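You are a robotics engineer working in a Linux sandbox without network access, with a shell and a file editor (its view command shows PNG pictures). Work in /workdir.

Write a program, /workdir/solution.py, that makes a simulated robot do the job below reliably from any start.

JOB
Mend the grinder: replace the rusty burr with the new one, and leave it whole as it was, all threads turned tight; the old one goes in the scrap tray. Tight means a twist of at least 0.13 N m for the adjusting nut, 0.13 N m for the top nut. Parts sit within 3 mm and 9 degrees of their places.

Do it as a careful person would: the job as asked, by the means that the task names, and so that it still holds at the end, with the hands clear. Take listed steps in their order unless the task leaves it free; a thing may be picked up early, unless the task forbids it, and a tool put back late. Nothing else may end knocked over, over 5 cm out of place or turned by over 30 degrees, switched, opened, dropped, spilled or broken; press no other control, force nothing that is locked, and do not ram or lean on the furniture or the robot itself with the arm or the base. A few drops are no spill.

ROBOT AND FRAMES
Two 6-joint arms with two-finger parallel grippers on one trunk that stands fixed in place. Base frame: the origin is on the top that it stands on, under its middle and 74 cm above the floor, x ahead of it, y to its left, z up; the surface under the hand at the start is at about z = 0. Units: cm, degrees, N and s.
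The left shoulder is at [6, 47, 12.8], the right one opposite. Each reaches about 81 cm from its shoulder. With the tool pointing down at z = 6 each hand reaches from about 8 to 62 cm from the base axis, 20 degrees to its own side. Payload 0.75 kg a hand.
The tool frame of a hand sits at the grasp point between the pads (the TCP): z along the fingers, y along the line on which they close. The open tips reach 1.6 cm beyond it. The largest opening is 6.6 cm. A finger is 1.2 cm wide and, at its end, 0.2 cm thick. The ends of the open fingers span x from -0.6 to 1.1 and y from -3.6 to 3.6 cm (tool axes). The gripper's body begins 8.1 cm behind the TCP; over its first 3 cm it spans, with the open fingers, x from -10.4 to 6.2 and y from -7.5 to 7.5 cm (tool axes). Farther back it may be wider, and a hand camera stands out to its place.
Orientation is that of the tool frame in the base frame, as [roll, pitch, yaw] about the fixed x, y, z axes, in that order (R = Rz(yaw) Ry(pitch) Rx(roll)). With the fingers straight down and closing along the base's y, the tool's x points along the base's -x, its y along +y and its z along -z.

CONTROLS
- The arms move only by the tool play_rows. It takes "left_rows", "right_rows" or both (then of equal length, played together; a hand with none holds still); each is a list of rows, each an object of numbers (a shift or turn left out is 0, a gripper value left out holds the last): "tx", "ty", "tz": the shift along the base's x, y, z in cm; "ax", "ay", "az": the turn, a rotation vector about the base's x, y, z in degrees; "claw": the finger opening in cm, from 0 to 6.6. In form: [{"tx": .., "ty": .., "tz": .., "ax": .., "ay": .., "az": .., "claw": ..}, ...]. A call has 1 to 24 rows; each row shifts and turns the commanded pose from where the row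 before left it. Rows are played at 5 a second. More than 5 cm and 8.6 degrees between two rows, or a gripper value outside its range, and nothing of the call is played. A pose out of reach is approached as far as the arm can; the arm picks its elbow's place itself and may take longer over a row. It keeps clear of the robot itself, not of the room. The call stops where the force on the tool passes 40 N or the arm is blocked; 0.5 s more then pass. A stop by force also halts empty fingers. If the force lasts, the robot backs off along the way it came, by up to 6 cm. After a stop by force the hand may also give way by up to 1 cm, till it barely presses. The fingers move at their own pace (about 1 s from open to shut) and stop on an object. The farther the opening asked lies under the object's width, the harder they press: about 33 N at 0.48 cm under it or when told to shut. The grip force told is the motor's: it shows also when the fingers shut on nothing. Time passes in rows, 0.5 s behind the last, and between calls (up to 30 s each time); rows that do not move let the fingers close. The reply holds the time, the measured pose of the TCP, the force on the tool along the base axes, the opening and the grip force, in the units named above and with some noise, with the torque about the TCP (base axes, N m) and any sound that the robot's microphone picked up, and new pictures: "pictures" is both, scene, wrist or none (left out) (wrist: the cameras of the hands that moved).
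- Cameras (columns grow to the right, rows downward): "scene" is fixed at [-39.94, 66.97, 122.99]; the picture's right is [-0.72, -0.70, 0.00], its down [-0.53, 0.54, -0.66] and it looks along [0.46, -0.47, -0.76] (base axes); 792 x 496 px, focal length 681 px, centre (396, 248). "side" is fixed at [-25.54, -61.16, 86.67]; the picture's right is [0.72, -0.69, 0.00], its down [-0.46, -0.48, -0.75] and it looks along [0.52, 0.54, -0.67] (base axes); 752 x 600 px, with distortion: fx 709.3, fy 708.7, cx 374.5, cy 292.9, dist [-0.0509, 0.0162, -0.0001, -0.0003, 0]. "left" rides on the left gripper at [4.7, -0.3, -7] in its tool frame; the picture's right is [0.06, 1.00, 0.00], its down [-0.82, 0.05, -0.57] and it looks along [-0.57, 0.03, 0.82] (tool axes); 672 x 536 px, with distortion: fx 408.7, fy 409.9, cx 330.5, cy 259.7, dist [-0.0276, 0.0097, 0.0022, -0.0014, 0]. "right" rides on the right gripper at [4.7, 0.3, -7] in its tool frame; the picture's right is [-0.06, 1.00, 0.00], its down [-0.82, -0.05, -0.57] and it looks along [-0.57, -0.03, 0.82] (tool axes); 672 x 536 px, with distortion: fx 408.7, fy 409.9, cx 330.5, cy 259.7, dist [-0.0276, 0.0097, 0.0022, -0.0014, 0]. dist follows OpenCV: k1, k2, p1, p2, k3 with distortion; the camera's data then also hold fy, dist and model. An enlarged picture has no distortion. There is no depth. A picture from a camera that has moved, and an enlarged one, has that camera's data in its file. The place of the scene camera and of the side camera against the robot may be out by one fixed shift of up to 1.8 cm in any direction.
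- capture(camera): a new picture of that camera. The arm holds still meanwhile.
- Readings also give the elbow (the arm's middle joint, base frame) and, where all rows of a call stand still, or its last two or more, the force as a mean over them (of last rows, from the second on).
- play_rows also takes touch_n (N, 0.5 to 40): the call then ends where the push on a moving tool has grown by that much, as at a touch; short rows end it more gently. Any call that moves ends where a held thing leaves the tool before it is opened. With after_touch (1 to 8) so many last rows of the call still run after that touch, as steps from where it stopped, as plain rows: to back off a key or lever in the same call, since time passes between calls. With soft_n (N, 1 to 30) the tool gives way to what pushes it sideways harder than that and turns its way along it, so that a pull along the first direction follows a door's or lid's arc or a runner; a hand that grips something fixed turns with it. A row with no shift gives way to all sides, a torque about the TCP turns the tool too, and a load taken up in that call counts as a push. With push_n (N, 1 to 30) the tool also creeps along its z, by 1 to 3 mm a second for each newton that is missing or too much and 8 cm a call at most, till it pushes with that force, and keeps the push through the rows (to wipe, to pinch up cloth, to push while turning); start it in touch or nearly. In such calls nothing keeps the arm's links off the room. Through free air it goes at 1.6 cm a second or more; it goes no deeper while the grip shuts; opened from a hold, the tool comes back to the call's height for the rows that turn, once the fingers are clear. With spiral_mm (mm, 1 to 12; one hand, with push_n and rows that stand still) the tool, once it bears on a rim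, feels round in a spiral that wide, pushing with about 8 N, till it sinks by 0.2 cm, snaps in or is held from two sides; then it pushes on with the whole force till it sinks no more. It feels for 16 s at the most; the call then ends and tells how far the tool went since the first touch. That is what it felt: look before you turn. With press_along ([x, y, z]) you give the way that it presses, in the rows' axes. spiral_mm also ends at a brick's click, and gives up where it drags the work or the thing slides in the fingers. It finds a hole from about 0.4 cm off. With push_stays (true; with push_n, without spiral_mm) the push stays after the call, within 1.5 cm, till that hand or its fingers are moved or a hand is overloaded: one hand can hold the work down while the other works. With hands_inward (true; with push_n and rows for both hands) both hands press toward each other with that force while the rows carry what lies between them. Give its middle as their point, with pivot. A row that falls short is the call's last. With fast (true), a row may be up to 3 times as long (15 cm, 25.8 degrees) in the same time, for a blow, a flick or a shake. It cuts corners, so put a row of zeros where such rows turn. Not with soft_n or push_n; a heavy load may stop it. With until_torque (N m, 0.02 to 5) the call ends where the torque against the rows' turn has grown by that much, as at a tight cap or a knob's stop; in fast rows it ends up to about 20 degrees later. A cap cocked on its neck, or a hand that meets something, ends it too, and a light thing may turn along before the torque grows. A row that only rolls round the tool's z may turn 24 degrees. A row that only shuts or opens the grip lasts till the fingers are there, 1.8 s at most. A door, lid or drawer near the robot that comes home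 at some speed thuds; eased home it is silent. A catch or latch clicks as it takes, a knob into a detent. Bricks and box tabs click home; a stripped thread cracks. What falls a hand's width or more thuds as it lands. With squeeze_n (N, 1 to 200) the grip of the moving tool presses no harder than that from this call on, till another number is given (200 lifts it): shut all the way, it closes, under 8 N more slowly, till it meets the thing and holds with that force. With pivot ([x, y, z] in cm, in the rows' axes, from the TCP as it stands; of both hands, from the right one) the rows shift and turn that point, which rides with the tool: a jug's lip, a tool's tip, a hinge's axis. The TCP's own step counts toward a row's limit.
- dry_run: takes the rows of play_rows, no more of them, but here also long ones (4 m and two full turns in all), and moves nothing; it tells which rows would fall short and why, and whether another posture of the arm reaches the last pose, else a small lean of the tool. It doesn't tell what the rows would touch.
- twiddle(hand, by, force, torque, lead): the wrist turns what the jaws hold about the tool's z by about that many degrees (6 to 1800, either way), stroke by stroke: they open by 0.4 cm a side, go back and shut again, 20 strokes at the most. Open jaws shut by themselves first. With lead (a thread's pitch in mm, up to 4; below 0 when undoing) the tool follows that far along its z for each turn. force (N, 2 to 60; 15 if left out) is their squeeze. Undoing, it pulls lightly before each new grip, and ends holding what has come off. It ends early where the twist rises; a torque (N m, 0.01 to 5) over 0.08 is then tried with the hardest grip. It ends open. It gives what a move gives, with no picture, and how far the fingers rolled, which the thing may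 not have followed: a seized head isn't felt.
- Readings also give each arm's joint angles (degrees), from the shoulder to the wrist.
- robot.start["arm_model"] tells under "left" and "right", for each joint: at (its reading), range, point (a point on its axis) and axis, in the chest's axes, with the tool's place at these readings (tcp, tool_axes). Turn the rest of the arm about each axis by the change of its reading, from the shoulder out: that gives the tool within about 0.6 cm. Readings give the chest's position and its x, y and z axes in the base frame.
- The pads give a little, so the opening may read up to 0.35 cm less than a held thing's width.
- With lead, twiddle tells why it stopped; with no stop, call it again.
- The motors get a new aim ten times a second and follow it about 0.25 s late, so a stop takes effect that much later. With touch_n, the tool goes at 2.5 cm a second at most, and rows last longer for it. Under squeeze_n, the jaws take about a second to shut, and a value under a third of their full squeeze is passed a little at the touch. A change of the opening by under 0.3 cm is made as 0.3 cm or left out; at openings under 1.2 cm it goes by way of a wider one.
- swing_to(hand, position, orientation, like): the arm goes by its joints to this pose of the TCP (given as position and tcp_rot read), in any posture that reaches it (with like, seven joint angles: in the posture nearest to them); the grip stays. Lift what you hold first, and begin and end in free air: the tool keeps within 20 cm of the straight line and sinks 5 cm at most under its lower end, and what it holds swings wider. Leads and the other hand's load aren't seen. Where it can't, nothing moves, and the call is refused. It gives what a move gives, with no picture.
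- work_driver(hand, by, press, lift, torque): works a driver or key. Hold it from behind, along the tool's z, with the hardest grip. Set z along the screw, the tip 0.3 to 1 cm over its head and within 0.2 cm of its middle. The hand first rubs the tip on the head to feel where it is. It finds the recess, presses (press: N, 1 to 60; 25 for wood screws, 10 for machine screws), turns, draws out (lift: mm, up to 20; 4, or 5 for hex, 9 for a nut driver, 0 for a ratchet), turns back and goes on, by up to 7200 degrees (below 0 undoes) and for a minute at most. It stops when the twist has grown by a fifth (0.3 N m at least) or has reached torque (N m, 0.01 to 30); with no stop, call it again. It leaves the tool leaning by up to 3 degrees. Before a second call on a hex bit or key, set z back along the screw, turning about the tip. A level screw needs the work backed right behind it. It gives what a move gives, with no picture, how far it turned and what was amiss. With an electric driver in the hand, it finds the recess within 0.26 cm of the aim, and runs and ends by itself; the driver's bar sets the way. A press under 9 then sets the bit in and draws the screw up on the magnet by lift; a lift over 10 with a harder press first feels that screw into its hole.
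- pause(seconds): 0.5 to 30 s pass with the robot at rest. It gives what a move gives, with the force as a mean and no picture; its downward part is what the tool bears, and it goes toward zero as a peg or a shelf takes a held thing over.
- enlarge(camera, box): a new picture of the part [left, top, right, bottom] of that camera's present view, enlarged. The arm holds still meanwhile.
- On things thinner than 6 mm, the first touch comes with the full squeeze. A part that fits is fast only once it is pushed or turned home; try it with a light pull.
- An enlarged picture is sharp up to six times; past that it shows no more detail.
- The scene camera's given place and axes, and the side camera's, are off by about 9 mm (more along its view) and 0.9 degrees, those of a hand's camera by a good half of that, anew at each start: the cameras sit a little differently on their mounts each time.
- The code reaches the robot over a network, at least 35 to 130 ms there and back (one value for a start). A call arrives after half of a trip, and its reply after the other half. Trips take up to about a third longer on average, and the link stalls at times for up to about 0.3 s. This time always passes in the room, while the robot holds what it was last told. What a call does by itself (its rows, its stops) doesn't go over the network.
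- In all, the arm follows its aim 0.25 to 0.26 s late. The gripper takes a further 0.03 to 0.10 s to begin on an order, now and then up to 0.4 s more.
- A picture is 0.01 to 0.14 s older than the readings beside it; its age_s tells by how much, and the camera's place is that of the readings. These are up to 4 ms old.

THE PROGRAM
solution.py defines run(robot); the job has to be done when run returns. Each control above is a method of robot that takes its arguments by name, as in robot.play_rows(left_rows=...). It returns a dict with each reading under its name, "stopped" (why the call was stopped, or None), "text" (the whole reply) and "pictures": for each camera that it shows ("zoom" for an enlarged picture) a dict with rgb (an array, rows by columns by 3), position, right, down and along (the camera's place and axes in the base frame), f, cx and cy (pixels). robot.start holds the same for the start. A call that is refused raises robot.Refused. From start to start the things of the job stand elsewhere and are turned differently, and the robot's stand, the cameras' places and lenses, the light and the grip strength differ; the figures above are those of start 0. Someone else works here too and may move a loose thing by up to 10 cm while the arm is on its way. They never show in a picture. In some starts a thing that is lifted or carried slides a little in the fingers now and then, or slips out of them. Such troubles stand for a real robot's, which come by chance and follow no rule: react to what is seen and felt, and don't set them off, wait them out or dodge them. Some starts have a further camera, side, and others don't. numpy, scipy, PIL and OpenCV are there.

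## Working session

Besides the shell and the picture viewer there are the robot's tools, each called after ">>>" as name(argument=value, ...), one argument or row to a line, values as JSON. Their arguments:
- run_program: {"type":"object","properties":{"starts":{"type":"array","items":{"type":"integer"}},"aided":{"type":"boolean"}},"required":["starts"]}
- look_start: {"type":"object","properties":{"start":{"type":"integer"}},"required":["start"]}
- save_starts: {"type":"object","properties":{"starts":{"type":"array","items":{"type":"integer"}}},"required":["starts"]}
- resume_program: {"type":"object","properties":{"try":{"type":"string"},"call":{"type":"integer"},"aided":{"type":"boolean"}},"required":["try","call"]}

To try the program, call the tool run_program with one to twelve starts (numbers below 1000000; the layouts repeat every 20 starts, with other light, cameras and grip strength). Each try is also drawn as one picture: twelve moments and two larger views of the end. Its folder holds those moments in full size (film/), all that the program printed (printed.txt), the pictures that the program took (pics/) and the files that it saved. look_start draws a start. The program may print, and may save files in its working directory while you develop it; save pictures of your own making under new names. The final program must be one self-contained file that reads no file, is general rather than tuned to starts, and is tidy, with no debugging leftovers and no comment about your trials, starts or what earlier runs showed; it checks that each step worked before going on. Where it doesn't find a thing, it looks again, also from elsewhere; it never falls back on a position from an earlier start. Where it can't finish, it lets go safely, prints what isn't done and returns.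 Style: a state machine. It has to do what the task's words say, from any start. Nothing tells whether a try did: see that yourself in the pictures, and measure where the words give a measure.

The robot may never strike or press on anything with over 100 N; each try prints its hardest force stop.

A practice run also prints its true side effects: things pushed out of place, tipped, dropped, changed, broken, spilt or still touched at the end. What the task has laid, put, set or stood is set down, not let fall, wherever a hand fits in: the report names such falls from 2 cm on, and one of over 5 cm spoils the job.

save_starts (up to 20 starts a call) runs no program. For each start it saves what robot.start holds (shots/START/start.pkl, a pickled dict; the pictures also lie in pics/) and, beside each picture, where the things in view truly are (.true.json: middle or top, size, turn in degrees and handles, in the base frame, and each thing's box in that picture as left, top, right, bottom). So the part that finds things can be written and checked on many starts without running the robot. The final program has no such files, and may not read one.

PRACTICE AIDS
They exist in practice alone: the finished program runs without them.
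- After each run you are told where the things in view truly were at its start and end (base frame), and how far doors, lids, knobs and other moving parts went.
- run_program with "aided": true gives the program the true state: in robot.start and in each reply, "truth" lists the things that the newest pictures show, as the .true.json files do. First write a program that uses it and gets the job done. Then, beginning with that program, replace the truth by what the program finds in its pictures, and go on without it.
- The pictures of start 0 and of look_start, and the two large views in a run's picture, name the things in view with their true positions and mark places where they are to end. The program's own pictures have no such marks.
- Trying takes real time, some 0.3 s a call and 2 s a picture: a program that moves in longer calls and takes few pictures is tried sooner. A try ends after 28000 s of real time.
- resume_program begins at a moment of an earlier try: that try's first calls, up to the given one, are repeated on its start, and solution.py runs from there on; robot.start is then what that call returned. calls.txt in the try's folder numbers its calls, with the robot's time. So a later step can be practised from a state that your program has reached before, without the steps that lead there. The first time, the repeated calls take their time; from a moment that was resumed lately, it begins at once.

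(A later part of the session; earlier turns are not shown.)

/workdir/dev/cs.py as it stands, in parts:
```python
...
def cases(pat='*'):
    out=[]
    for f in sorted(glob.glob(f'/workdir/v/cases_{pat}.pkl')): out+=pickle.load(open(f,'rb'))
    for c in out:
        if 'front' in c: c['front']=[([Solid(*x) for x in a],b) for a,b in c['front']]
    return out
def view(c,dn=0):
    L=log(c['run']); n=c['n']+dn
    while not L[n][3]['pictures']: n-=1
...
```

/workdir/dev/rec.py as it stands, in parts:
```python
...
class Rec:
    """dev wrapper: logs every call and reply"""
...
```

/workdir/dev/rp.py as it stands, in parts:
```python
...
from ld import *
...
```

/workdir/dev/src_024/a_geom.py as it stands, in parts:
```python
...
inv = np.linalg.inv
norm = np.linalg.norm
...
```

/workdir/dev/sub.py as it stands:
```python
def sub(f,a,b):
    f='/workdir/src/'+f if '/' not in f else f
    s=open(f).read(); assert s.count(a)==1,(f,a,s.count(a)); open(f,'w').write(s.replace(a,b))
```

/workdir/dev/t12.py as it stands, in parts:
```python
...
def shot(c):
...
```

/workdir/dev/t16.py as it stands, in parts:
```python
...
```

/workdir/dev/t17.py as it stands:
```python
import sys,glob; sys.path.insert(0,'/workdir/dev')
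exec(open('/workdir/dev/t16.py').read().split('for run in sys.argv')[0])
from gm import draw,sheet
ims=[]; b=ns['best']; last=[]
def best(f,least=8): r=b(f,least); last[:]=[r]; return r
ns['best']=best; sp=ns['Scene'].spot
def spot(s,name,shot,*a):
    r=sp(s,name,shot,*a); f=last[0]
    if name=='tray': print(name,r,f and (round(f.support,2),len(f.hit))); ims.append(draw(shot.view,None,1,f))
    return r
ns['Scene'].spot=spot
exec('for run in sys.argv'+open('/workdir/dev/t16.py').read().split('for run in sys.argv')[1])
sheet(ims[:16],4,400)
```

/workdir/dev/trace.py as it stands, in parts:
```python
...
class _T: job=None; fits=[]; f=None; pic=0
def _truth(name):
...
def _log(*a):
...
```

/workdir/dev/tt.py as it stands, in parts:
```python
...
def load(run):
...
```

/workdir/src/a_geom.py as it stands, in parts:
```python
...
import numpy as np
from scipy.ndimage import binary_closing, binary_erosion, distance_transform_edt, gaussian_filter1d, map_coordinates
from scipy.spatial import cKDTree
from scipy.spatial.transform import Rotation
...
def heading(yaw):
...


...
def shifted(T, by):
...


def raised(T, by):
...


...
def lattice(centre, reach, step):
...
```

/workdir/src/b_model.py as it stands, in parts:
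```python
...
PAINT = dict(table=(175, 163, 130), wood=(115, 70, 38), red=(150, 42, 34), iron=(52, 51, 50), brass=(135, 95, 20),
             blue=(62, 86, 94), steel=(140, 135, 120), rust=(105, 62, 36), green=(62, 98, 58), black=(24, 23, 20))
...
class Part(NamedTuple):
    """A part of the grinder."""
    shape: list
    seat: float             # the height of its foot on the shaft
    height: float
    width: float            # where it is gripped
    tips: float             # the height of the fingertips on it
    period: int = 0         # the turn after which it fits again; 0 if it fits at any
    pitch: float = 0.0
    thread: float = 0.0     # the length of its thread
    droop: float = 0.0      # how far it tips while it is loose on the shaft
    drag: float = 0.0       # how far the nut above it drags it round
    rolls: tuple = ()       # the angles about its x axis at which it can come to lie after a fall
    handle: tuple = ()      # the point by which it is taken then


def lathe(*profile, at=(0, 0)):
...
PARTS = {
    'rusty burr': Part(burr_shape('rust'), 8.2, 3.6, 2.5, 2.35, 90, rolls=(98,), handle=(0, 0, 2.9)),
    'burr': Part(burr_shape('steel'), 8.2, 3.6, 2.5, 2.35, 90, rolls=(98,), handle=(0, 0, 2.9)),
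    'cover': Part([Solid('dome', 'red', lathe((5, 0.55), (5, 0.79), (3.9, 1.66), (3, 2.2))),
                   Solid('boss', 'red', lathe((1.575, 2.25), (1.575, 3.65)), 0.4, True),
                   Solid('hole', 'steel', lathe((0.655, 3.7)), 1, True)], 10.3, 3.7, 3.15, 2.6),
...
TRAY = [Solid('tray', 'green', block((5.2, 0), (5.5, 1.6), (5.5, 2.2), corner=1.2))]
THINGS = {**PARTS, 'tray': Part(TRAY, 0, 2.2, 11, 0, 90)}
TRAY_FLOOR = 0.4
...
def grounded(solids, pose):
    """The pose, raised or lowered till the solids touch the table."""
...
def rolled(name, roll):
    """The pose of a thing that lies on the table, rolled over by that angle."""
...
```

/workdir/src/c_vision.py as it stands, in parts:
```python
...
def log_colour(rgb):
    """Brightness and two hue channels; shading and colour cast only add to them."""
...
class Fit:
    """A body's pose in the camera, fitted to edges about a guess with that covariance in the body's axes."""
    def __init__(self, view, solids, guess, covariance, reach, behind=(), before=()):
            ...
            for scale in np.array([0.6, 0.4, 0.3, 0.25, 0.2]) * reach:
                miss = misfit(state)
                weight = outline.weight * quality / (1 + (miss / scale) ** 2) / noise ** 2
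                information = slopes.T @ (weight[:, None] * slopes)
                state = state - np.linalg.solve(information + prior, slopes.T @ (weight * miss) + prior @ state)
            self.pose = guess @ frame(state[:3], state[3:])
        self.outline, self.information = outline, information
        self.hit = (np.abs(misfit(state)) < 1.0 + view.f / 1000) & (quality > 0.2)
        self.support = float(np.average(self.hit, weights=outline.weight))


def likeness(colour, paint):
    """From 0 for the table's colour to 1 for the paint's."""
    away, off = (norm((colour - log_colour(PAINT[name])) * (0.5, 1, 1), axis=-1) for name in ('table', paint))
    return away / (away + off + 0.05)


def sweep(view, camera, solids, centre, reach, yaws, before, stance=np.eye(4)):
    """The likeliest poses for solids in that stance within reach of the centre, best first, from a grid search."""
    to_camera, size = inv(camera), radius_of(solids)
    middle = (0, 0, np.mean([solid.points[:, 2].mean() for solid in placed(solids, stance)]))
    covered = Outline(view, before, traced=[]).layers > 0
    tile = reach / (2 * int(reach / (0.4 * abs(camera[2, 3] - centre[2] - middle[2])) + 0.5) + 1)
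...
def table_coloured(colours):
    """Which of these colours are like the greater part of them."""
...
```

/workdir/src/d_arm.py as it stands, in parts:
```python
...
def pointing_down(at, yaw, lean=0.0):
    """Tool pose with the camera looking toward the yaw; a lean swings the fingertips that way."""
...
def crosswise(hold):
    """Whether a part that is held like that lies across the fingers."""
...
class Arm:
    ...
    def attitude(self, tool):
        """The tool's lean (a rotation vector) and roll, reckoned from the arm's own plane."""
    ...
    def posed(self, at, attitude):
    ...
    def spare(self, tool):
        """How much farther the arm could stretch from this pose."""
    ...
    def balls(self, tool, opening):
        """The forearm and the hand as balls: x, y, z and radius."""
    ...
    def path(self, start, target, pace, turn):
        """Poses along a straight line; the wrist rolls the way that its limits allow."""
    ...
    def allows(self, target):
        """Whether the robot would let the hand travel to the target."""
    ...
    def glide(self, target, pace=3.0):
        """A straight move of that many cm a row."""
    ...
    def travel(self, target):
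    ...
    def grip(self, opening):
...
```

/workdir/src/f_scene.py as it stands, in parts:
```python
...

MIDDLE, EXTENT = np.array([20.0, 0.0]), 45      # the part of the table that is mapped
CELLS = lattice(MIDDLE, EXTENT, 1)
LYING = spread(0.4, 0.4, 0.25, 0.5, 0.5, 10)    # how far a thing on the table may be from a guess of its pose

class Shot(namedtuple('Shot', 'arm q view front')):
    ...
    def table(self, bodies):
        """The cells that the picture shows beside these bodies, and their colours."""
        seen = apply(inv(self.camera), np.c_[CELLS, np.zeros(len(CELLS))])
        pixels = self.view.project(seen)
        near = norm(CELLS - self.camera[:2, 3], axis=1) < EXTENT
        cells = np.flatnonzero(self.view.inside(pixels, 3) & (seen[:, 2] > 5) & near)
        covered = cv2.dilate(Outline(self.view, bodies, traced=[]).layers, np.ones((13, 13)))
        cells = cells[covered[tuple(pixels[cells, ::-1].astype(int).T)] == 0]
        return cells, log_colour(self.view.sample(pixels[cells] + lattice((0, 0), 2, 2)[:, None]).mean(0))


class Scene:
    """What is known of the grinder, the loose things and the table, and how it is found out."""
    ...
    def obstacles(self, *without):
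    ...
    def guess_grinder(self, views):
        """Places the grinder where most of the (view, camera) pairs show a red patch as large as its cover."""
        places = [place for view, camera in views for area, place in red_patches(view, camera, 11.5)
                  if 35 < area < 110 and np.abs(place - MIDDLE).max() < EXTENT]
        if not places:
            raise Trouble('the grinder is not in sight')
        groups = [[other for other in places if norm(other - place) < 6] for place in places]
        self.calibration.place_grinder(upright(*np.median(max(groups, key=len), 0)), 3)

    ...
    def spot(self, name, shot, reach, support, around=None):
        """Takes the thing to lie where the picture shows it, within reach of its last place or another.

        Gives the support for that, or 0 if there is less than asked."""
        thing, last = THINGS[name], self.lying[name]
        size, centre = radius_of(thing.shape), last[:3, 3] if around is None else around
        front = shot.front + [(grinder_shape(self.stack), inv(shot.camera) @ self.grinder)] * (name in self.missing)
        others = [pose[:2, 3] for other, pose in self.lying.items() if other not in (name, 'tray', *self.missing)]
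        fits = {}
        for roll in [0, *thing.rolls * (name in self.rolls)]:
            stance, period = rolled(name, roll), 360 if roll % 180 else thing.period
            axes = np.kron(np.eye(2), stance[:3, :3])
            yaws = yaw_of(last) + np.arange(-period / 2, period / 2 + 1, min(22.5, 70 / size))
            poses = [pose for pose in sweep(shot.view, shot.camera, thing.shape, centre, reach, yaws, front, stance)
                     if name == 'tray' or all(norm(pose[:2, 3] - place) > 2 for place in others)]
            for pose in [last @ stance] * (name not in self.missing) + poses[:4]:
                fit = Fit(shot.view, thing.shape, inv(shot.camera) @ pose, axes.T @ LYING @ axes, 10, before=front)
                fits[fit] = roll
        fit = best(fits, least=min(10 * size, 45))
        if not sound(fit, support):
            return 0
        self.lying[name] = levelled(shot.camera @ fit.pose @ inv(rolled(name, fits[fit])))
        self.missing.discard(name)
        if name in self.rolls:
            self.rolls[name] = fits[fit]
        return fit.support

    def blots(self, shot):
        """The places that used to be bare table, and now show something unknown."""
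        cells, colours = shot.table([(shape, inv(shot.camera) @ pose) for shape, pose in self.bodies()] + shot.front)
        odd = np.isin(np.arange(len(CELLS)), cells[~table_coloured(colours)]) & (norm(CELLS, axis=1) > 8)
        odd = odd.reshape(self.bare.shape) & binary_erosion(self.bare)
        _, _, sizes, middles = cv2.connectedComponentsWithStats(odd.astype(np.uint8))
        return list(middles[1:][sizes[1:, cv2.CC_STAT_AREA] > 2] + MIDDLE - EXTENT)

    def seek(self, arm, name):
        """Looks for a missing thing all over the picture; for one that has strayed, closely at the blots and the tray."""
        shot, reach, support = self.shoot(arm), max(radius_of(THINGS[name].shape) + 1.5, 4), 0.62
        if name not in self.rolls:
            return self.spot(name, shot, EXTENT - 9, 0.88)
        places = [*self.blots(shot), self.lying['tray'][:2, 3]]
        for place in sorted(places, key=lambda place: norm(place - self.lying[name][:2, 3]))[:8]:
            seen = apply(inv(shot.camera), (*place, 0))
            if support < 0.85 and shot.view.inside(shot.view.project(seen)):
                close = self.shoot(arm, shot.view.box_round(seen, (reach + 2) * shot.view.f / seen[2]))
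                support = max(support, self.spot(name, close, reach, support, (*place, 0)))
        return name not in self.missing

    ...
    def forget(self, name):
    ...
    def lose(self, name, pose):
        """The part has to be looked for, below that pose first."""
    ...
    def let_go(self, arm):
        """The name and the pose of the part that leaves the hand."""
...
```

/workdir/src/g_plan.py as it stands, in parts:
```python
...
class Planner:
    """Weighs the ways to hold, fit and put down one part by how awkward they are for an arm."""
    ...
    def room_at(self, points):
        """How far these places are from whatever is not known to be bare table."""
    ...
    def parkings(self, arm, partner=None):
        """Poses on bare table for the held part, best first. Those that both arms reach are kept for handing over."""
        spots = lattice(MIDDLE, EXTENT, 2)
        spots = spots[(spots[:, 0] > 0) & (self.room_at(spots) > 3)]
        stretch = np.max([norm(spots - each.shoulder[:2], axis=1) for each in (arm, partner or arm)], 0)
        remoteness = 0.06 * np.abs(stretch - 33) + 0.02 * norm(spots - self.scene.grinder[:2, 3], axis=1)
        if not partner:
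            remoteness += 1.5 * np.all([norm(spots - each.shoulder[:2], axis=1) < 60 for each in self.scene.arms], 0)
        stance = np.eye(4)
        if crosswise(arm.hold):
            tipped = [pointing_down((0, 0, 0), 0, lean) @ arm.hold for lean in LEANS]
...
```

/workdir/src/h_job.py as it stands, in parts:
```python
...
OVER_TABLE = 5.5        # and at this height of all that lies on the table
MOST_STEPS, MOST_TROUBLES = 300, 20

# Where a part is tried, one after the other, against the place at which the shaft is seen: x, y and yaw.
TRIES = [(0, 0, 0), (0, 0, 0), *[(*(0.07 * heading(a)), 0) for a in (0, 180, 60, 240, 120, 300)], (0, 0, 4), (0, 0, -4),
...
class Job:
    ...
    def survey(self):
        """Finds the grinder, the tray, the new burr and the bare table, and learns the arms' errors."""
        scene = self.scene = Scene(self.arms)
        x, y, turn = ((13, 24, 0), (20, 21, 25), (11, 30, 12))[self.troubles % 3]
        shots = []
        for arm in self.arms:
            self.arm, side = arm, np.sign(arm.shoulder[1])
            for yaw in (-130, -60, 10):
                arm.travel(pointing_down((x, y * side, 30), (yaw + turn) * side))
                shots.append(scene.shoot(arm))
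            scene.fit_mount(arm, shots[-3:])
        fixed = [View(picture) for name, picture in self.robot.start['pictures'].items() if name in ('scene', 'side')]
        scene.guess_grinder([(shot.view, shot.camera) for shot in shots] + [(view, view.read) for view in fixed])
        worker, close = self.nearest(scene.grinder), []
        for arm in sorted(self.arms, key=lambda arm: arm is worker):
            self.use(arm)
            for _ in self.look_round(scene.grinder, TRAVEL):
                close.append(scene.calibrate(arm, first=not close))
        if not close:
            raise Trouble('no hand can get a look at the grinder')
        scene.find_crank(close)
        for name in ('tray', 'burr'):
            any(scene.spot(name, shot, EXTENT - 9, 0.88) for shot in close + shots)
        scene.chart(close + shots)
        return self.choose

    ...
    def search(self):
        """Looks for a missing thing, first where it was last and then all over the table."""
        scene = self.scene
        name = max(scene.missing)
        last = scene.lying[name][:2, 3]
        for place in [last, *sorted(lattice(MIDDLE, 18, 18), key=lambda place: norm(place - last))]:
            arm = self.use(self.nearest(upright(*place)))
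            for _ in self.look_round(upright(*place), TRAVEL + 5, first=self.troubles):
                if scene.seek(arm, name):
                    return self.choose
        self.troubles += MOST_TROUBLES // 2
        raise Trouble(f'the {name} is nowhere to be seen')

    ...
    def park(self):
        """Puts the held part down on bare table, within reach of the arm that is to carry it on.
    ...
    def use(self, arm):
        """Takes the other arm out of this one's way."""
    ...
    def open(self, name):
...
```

View /workdir/v/a.jpg

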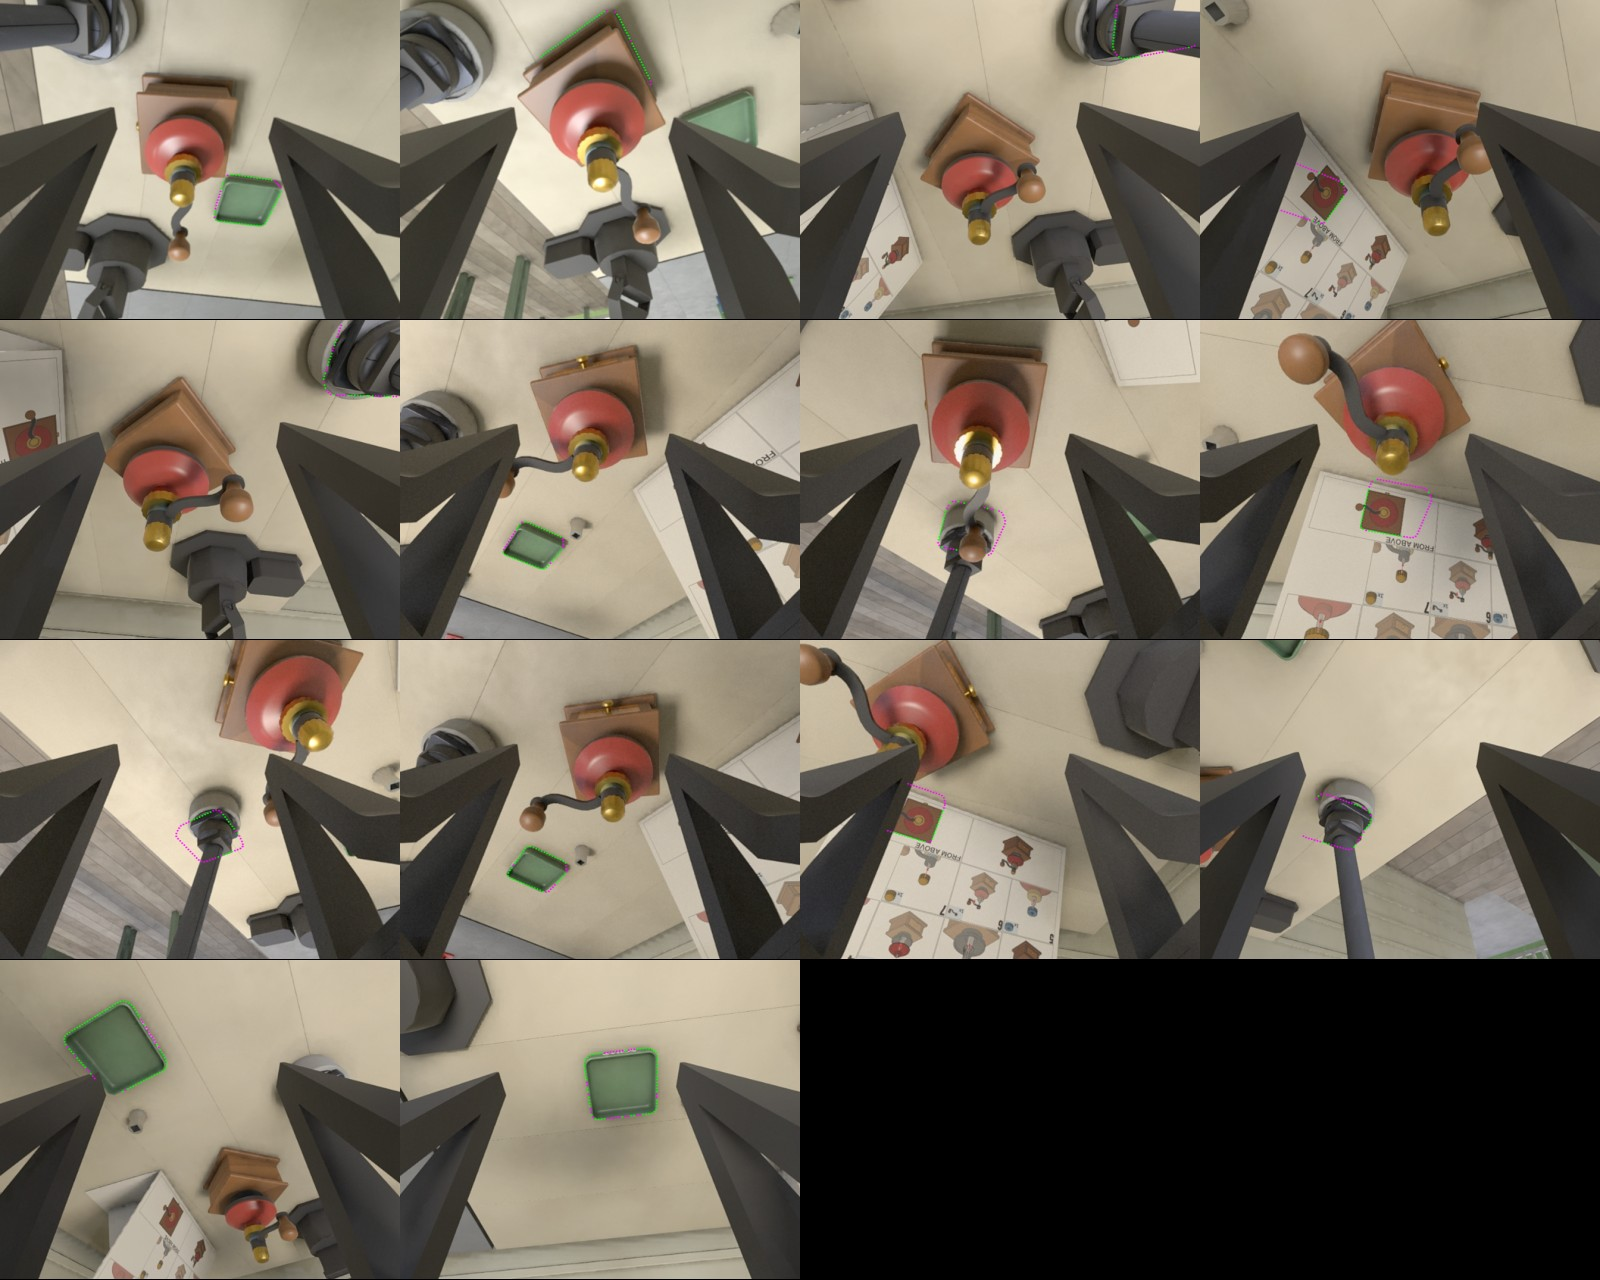

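```bash
cd /workdir && python - <<'P'
import sys; sys.path.insert(0,'dev')
from sub import sub
sub('c_vision.py','''        self.support = float(np.average(self.hit, weights=outline.weight))
''','''        self.support = float(np.average(self.hit, weights=outline.weight))

    @property
    def tint(self):
        """How much of the hue of its paints the picture has inside the hindmost body: about 1, or about 0."""
        if self.outline is None:
            return 0.0
        paints = [PAINT[solid.paint] for body, solid in self.outline.solids if body == 0]
        layers, table = self.outline.layers, log_colour(PAINT['table'])
        inside = (layers > 0) & (layers <= len(paints))
        seen = (log_colour(self.view.rgb[inside]) - table)[:, 1:]
        due = (log_colour(paints) - table)[layers[inside] - 1, 1:]
        return np.sum(seen * due + 0.025) / (np.sum(due * due + 0.025) + 1e-6)
''')
sub('f_scene.py',"        fit = best(fits, least=min(10 * size, 45))\n","        fit = best((fit for fit in fits if fit.tint > 0.22), least=min(10 * size, 45))\n")
sub('b_model.py',"    handle: tuple = ()      # the point by which it is taken then\n","    handle: tuple = ()      # the point by which it is taken then\n    sure: float = 0.88      # the share of its outline that tells it from everything else in a picture\n")
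sub('b_model.py',"Part(TRAY, 0, 2.2, 11, 0, 90)","Part(TRAY, 0, 2.2, 11, 0, 90, sure=0.62)")
sub('f_scene.py',"return self.spot(name, shot, EXTENT - 9, 0.88)","return self.spot(name, shot, EXTENT - 9, THINGS[name].sure)")
sub('h_job.py',"scene.spot(name, shot, EXTENT - 9, 0.88)","scene.spot(name, shot, EXTENT - 9, THINGS[name].sure)")
P
cat > dev/t18.py <<'P'
from t12 import *
import collections
S=collections.defaultdict(list)
for c in cases('02[34]*'):
    if c['kind']!='spot' or not c['ok'] or c['n']<60: continue
    name=c['name']; v=view(c); st=rolled(name,c.get('roll') or 0); ax=np.kron(np.eye(2),st[:3,:3])
    f=Fit(v,THINGS[name].shape,inv(c['camera'])@c['pose']@st,ax.T@LYING@ax,4,before=c['front'])
    S[name].append(f.tint)
    if f.tint<.35: print(c['run'],c['n'],name,round(f.tint,2),round(f.support,2))
for k,v in sorted(S.items()): print(k,len(v),np.round(np.percentile(v,[0,10,50,100]),2))
P
(cd dev; python t18.py > ../v/h3.txt 2>&1; cd ..; timeout 400 python dev/t16.py 023_start{0,1,4,7} 022_start{2,3} 024_start101 > v/h1.txt 2>&1 ) & sed -i 's/print(name,r,f and (round(f.support,2),len(f.hit)))/print(name,r,f and (round(f.support,2),len(f.hit),round(f.tint,2)))/' dev/t17.py; timeout 570 python dev/t17.py 023_start{8,9,13,14} 022_start10 024_start{108,107} > v/h2.txt 2>&1; wait; cat v/h3.txt v/h1.txt; grep -v "0 None" v/h2.txt
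```

```text
adjusting nut 27 [0.42 0.52 0.66 0.76]
burr 37 [0.84 0.86 1.   1.1 ]
collar 26 [0.74 0.76 0.84 1.07]
cover 27 [0.62 0.64 0.69 0.77]
crank 39 [0.7  0.71 0.73 0.84]
rusty burr 31 [0.56 0.65 0.79 0.97]
top nut 49 [0.5  0.52 0.64 0.78]
tray 16 [0.41 0.49 0.56 0.71]
023_start0 set() [1.4, 0.8] 4853
023_start1 set() [0.6, 0.4] 5358
023_start4 set() [0.6, 0.3] 5366
023_start7 set() [0.7, 0.6] 5184
022_start2 set() [0.2, 0.2] 5483
022_start3 set() [0.5, 0.5] 5483
024_start101 set() [0.4, 0.4] 5448
tray 0.8775510204081632 (0.88, 49, np.float32(0.52))
023_start8 set() [1.2, 1.1] 5492
tray 0.7454545454545455 (0.75, 55, np.float32(0.57))
023_start9 set() [0.7, 0.5] 5001
tray 0.796875 (0.8, 64, np.float32(0.64))
023_start13 set() [0.7, 0.4] 5238
tray 0.8181818181818182 (0.82, 77, np.float32(0.67))
023_start14 set() [0.0, 0.3] 5161
tray 0 (0.38, 48, np.float32(0.49))
tray 0.8727272727272727 (0.87, 55, np.float32(0.57))
022_start10 set() [0.4, 0.1] 5710
tray 0.9565217391304348 (0.96, 46, np.float32(0.68))
024_start108 set() [1.4, 1.2] 5751
tray 0.8 (0.8, 65, np.float32(0.6))
024_start107 set() [1.0, 0.8] 4850
```

```bash
cd /workdir
cat > dev/e_drop.py <<'P'
# ---- dev experiment: lay parts on their sides and practise standing them up
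class DropJob(Job):
    def __init__(s,robot):
        super().__init__(robot); s.rng=np.random.default_rng(int(abs(robot.start['left_position'][0])*1000+abs(robot.start['right_position'][1])*100))
        s.ex='burr'; s.stage=0; s.result=[]
    @property
    def due(s): return s.ex
    def next(s,how):
        s.result.append((s.ex,how)); _log('##',how,s.ex,_truth(s.ex))
        s.ex={'burr':'top nut','top nut':'crank','crank':None}[s.ex]; s.stage=0; s.troubles=0
        return s.choose
    def finish(s): print(s.result)
    def choose(s):
        sc=s.scene
        if s.ex is None: return s.finish
        if s.troubles>8:
            if sc.held: print(s.result,'stuck'); return None
            sc.forget(s.ex); return s.next('FAILED')
        if sc.missing or sc.held or s.ex in sc.stack: return super().choose()
        return s.pick_up
    def carry(s):
        sc=s.scene; name=sc.held; arm=s.use(next(a for a in s.arms if a.hold is not None))
        if s.stage>=2:
            if crosswise(arm.hold): return s.park
            s.park(); return s.next('OK')
        pl=Planner(sc,name); spots=lattice(MIDDLE,EXTENT,2); tree=cKDTree(sc.obstacles()[:,:2])
        spots=spots[(np.minimum(tree.query(spots)[0],pl.room_at(spots))>(11 if name=='crank' else 7))&(spots[:,0]>8)&(norm(spots-arm.shoulder[:2],axis=1)<48)]
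        for k in range(400):
            at=spots[s.rng.integers(len(spots))]
            if crosswise(arm.hold):
                lean=min(np.arange(-30,43),key=lambda l:abs((pointing_down((0,0,0),0,l)@arm.hold)[2,2]))
                R=pointing_down((0,0,0),s.rng.uniform(0,360),lean)
            else: R=arm.posed((*at,0),np.r_[68*heading(-90+s.rng.uniform(-30,30)),s.rng.choice([-90,90]) if name=='crank' else 0]); R[:3,3]=0
            pose=grounded(PARTS[name].shape,shifted(R@arm.hold,(*at,0))); T=pose@inv(arm.hold)
            T=raised(T,.3 if crosswise(arm.hold) else max(.5,(9.5 if name=='crank' else 6.5)-T[2,3]))
            b=arm.balls(T,5); low=b[b[:,2]-b[:,3]<22]
            if arm.spare(T)>3 and abs(arm.attitude(T)[2])<160 and (tree.query(low[:,:2])[0]-low[:,3]).min()>1 and pl.room_at(low).min()>3 and arm.allows(T): break
        else: s.stage+=1; _log('## no spot'); return s.choose
        arm.travel(raised(T,3)); arm.glide(T,1); name,pose=sc.let_go(arm); sc.lose(name,pose); s.stage+=1; s.troubles=0
        _log('## laid',name,at,'tilt %.0f'%np.degrees(np.arccos(pose[2,2])))
        arm.grip(6.6); arm.glide(raised(arm.pose,6))
        return s.choose
def run(robot):
    _T.f=open('log.txt','w'); _T.job=DropJob(Rec(robot)); _T.job.run()
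P
cat dev/allmock.sh dev/ms.sh; sed -n 1,200p dev/mock.py | grep -n "spot\|search\|locate\|DROPS\|rolls" 
```

```text
cd /workdir; mkdir -p v/mock
for s in "$@"; do echo $s; done | xargs -P2 -I{} sh -c 'timeout 900 python dev/mock.py {} > v/mock/{}.txt 2>&1'
cd /workdir; for s in "$@"; do echo "$s: $(grep -h "^park\|^pick_up.* burr\|^scrap" v/mock/$s.txt | sed -E 's/^(..)[a-z_]* +(.)[a-z]* +(...)[a-z ]*t=.*\[ *(-?[0-9]+)[.0-9]* +(-?[0-9]+).*tilt (.*)/\1\2:\3(\4,\5)\6/' | head -12 | tr '\n' ' ')"; grep -h "Trouble\|!!\|Error\|Not done" v/mock/$s.txt | head -3 | cut -c1-100; grep -c END v/mock/$s.txt | grep 0; done
6:DROPS=eval(os.environ.get('DROPS','{}'))
48:                        t=np.degrees(np.arccos(s.P[k][2,2])); r=0 if t<45 else abs(PARTS[k].rolls[0]); print('   tipped',k,round(t),'tool tilt',round(tilt_of(a.pose)))
70:                    if k in DROPS and a.pose[2,3]>24 and not s.axis(k):
74:                        s.P[k]=upright(*xy,0,s.rng.uniform(0,360))@rolled(k,DROPS.pop(k)); s.held=None; a.opening=0; print('   dropped',k,xy)
110:    for n in 'survey search inspect unscrew lift_off fit_on screw_on park scrap pick_up recover take_stock give_up'.split():
```

```bash
cd /workdir && sed -n 84,125p dev/mock.py | cut -c1-260
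```

```text
    def dry_run(s,left_rows=None,right_rows=None):
        a=copy(s.A['left' if left_rows else 'right']); ok=all(s.step(a,w) for w in left_rows or right_rows)
        return dict(text='ok' if ok else 'would fall short')
    def swing_to(s,hand,**k): a=s.A[hand]; a.aim=a.q.copy(); a.cmd=a.forward(a.q); return s.reply()
    def capture(s,camera,box=None):
        a=s.A[camera]; k=1 if box is None else 672/(box[2]-box[0]); o=np.array(box[:2] if box else(0,0)); s.pics+=1
        f=a.lens.f*k; c=(a.lens.centre+.5-o)*k; C=inv(a.camera); im=np.zeros((536,672,3),np.uint8); im[:]=PAINT['table']
        st={n:s.P[n][2,3] for n in sorted(PARTS,key=lambda n:s.P[n][2,3]) if s.axis(n)}; top=max([0]+[z+PARTS[n].height for n,z in st.items() if z<18.5])
        g=placed(BODY+shaft_above(0),s.G); cur=[]
        for n,z in st.items(): g+=placed(PARTS[n].shape,s.P[n])+(placed(shaft_above(z+PARTS[n].height),s.G) if n!='top nut' else [])
        bodies=[[s.leaf],placed(TRAY,s.P['tray'])]+[sorted(placed(PARTS[n].shape,s.P[n]),key=lambda x:x.points[:,2].max().round(3)) for n in PARTS if n not in st and s.P[n][2,3]<3]+[TRUNK[:2],g]
        bodies+=[placed(PARTS[n].shape,s.P[n]) for n in PARTS if n not in st and s.P[n][2,3]>=3]+[placed(fingers(a.opening),a.pose)]
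        for b in bodies:
            for x in b:
                p=apply(C,x.points)
                if p[:,2].max()<.5: continue
                u=cv2.convexHull((f*p[:,:2]/np.maximum(p[:,2:],.3)+c-.5).clip(-2e4,2e4).astype(np.float32))[:,0]
                sh=dict(face=1.35,hole=.55,boss=1.3,plate=1.2,box=.8).get(x.name,1)
                cv2.fillConvexPoly(im,np.round(u*16).astype(np.int32),[min(255,v*sh) for v in PAINT[x.paint]],cv2.LINE_8,4)
        im=cv2.GaussianBlur(im,(0,0),.8); R=a.forward(a.q)@a.nominal; s.last=im
        return s.reply(pictures={'zoom' if box else camera:dict(rgb=im,f=f,cx=c[0],cy=c[1],position=R[:3,3],right=R[:3,0],down=R[:3,1],along=R[:3,2])})
    def pause(s,seconds): s.t+=seconds; return s.reply()
    enlarge=capture
    def errors(s,k): return s.P[k]
if __name__=='__main__':
    M=Mock(int(sys.argv[1])); J=Job(M); t0=time.time()
    for n in 'survey search inspect unscrew lift_off fit_on screw_on park scrap pick_up recover take_stock give_up'.split():
        def w(f=getattr(J,n),n=n):
            t=time.process_time(); h=J.scene.held
            try: return f()
            except Trouble: cv2.imwrite(f'/workdir/v/mock{sys.argv[1]}_{J.troubles}.png',M.last[:,:,::-1]); raise
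            finally:
                k=h or J.scene.held or J.scene.top
                print('%-9s %-5s %-13s t=%4.0f cpu=%4.1f'%(n,J.arm.side,k,M.t,time.process_time()-t),M.P[k][:3,3] if k else '','roll %.0f tilt %.0f'%(J.arm.roll,tilt_of(J.arm.pose)),flush=True)
        setattr(J,n,w)
    J.run(); print('END calls',M.calls,'pics',M.pics,'sim %.0f'%M.t,'real %.0f'%(time.time()-t0),'troubles',J.troubles,{k:round(v) for k,v in M.wind.items()})
```

```bash
cd /workdir && (DROPS="{'top nut':90,'crank':86,'burr':98,'rusty burr':98}" timeout 570 python dev/mock.py 3 > v/m3.txt 2>&1 &) ; DROPS="{'top nut':90,'crank':-86,'burr':98,'cover':0}" timeout 570 python dev/mock.py 8 > v/m8.txt 2>&1; sleep 5; for f in v/m3.txt v/m8.txt; do grep -E "dropped|tipped|Trouble|!!|Error|END|Not done|search|whole" $f | cut -c1-120; echo; done
```

```text
   dropped top nut [ 30.71 -23.81]
Trouble: the left arm did not get through (left the tool).

   dropped top nut [ 9.07 18.13]
Trouble: the right arm did not get through (left the tool).
search    right crank         t= 179 cpu=63.6 [34.5 -3.6 16. ] roll 79 tilt 13
   dropped crank [ 22.42 -38.11]
Trouble: the right arm did not get through (left the tool).
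search    right collar        t= 263 cpu=81.8 [34.5 -3.6 15.1] roll -73 tilt 0
   dropped cover [30.17 14.15]
Trouble: the right arm did not get through (left the tool).
search    right rusty burr    t= 495 cpu= 0.3 [34.5 -3.6  8.2] roll 4 tilt 3
   dropped burr [18.73  7.8 ]
Trouble: the right arm did not get through (left the tool).
search    right None          t= 571 cpu=15.6  roll 81 tilt 0
   tipped burr 35 tool tilt 42
search    right None          t= 610 cpu= 7.5  roll 83 tilt 1
   tipped crank 14 tool tilt 42
search    right collar        t=1009 cpu=12.3 [34.5 -3.6 15.1] roll 4 tilt 1
   tipped top nut 17 tool tilt 42
search    right crank         t=1102 cpu=33.7 [34.5 -3.6 16. ] roll -72 tilt 3
The grinder is whole with its new burr, both nuts are tight, and the rusty burr is in the tray.
END calls 1263 pics 219 sim 1279 real 382 troubles 7 {'adjusting nut': -17, 'top nut': -18}
```

```bash
cd /workdir && tail -3 v/m3.txt; sed -n 1,22p dev/mock.py | cut -c1-220; sed -n 68,75p dev/mock.py | cut -c1-240; python - <<'P'
import json,glob
for t in json.load(open(glob.glob('shots/3/pics/*scene.true.json')[0])) if True else []:
    print(t if isinstance(t,str) else (t['name'],t.get('centre',t.get('top'))))
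P
```

```text
Trouble: the left arm did not get through (left the tool).
recover   left  top nut       t= 159 cpu= 0.0 [ 29.76 -23.49   1.25] roll -2 tilt 0
take_stock left  crank         t= 170 cpu= 1.0 [27.5 11.1 16. ] roll 0 tilt 0
"""cheap offline stand-in for the robot: python dev/mock.py START"""
import sys,glob,json,pickle,time,os
os.environ['OMP_NUM_THREADS']=os.environ['OPENBLAS_NUM_THREADS']='1'
exec('\n'.join(open(f).read() for f in sorted(glob.glob('/workdir/src/*.py'))))
cv2.setNumThreads(1); np.set_printoptions(precision=2,suppress=True,linewidth=200)
DROPS=eval(os.environ.get('DROPS','{}'))
class Mock:
    class Refused(Exception): pass
    def __init__(s,n):
        s.start=pickle.load(open(f'/workdir/shots/{n}/start.pkl','rb')); s.rng=np.random.default_rng(n); T={}
        for f in glob.glob(f'/workdir/shots/{n}/pics/*.true.json'): T.update({t['name']:t for t in json.load(open(f))['things']})
        s.G=upright(*T['top nut']['centre'][:2],0,T['grinder']['yaw'])
        s.P={k:s.G@upright(0,0,PARTS[k].seat) for k in ['rusty burr',*UPPER_PARTS]}
        s.P['burr']=upright(*T['burr']['centre'][:2],0,T['burr']['yaw']); s.P['tray']=upright(*T['boxmill scrap']['top'][:2],0,T['boxmill scrap']['yaw'])
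        l=T.get('leaflet',dict(centre=[55,25],yaw=-90)); s.L=upright(*l['centre'][:2],0,l['yaw'])
        s.leaf=Solid('leaf','white',apply(s.L,[(x,y,z) for x in(-21,21) for y,z in((-9.6,0),(9.6,0),(2,26.5))])); PAINT['white']=(200,200,195)
        s.leafpts=apply(s.L,[(x,-9.6+11.6*t,26.5*t) for x in np.linspace(-21,21,22) for t in np.linspace(0,1,14)])
        s.A={k:Arm(s,k) for k in('left','right')}; s.t=0; s.calls=0; s.pics=0; s.held=None; s.tw=0; s.warned=set(); s.wind={}
        for a in s.A.values():
            a.offsets=s.rng.normal(0,[.8,1,1.3,2,1.7,2.5]); a.nominal=a.mount; a.mount=a.mount@frame(s.rng.normal(0,.3,3),s.rng.normal(0,.3,3)); a.cmd=a.forward(a.aim); a.f=0; a.gf=0
    def axis(s,k): return norm((s.P[k]-s.G)[:2,3])<1
    def floor(s,k):
                    P=a.pose@s.held[2]; s.P[k]=np.c_[P[:,:3],np.r_[P[:2,3],s.P[k][2:,3]]]; z=s.floor(k); d=z-P[2,3]
                    if P[2,2]<.99: d=(grounded(part.shape,P)-P)[2,3]
                    if k in DROPS and a.pose[2,3]>24 and not s.axis(k):
                        while True:
                            xy=s.G[:2,3]+s.rng.normal(0,14,2)
                            if xy[0]>0 and norm(xy-s.G[:2,3])>18 and norm(xy)>14 and xy[0]<38 and all(norm(xy-p[:2,3])>13 for p in s.P.values()): break
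                        s.P[k]=upright(*xy,0,s.rng.uniform(0,360))@rolled(k,DROPS.pop(k)); s.held=None; a.opening=0; print('   dropped',k,xy)
                        return s.reply(stopped='left the tool')
time_s
things
```

```bash
cd /workdir && python - <<'P'
import sys; sys.path.insert(0,'dev')
from sub import sub
sub('f_scene.py',"(reach + 2) * shot.view.f / seen[2]","12 * shot.view.f / seen[2]")
P
(DROPS="{'top nut':90,'crank':86,'burr':98,'rusty burr':98}" timeout 570 python dev/mock.py 3 > v/m3.txt 2>&1 &) ; DROPS="{'top nut':90,'crank':86,'burr':98,'rusty burr':98,'collar':0}" timeout 570 python dev/mock.py 14 > v/m8.txt 2>&1; sleep 45; for f in v/m3.txt v/m8.txt; do grep -E "dropped|tipped|Trouble|!!|Error|END|Not done|search|whole" $f | grep -v "left the tool" | cut -c1-120; echo; done
```

```text
Still running in the background as job /tmp/bash_jobs.1000/42bbc5d377d7 (pid 8309).
```

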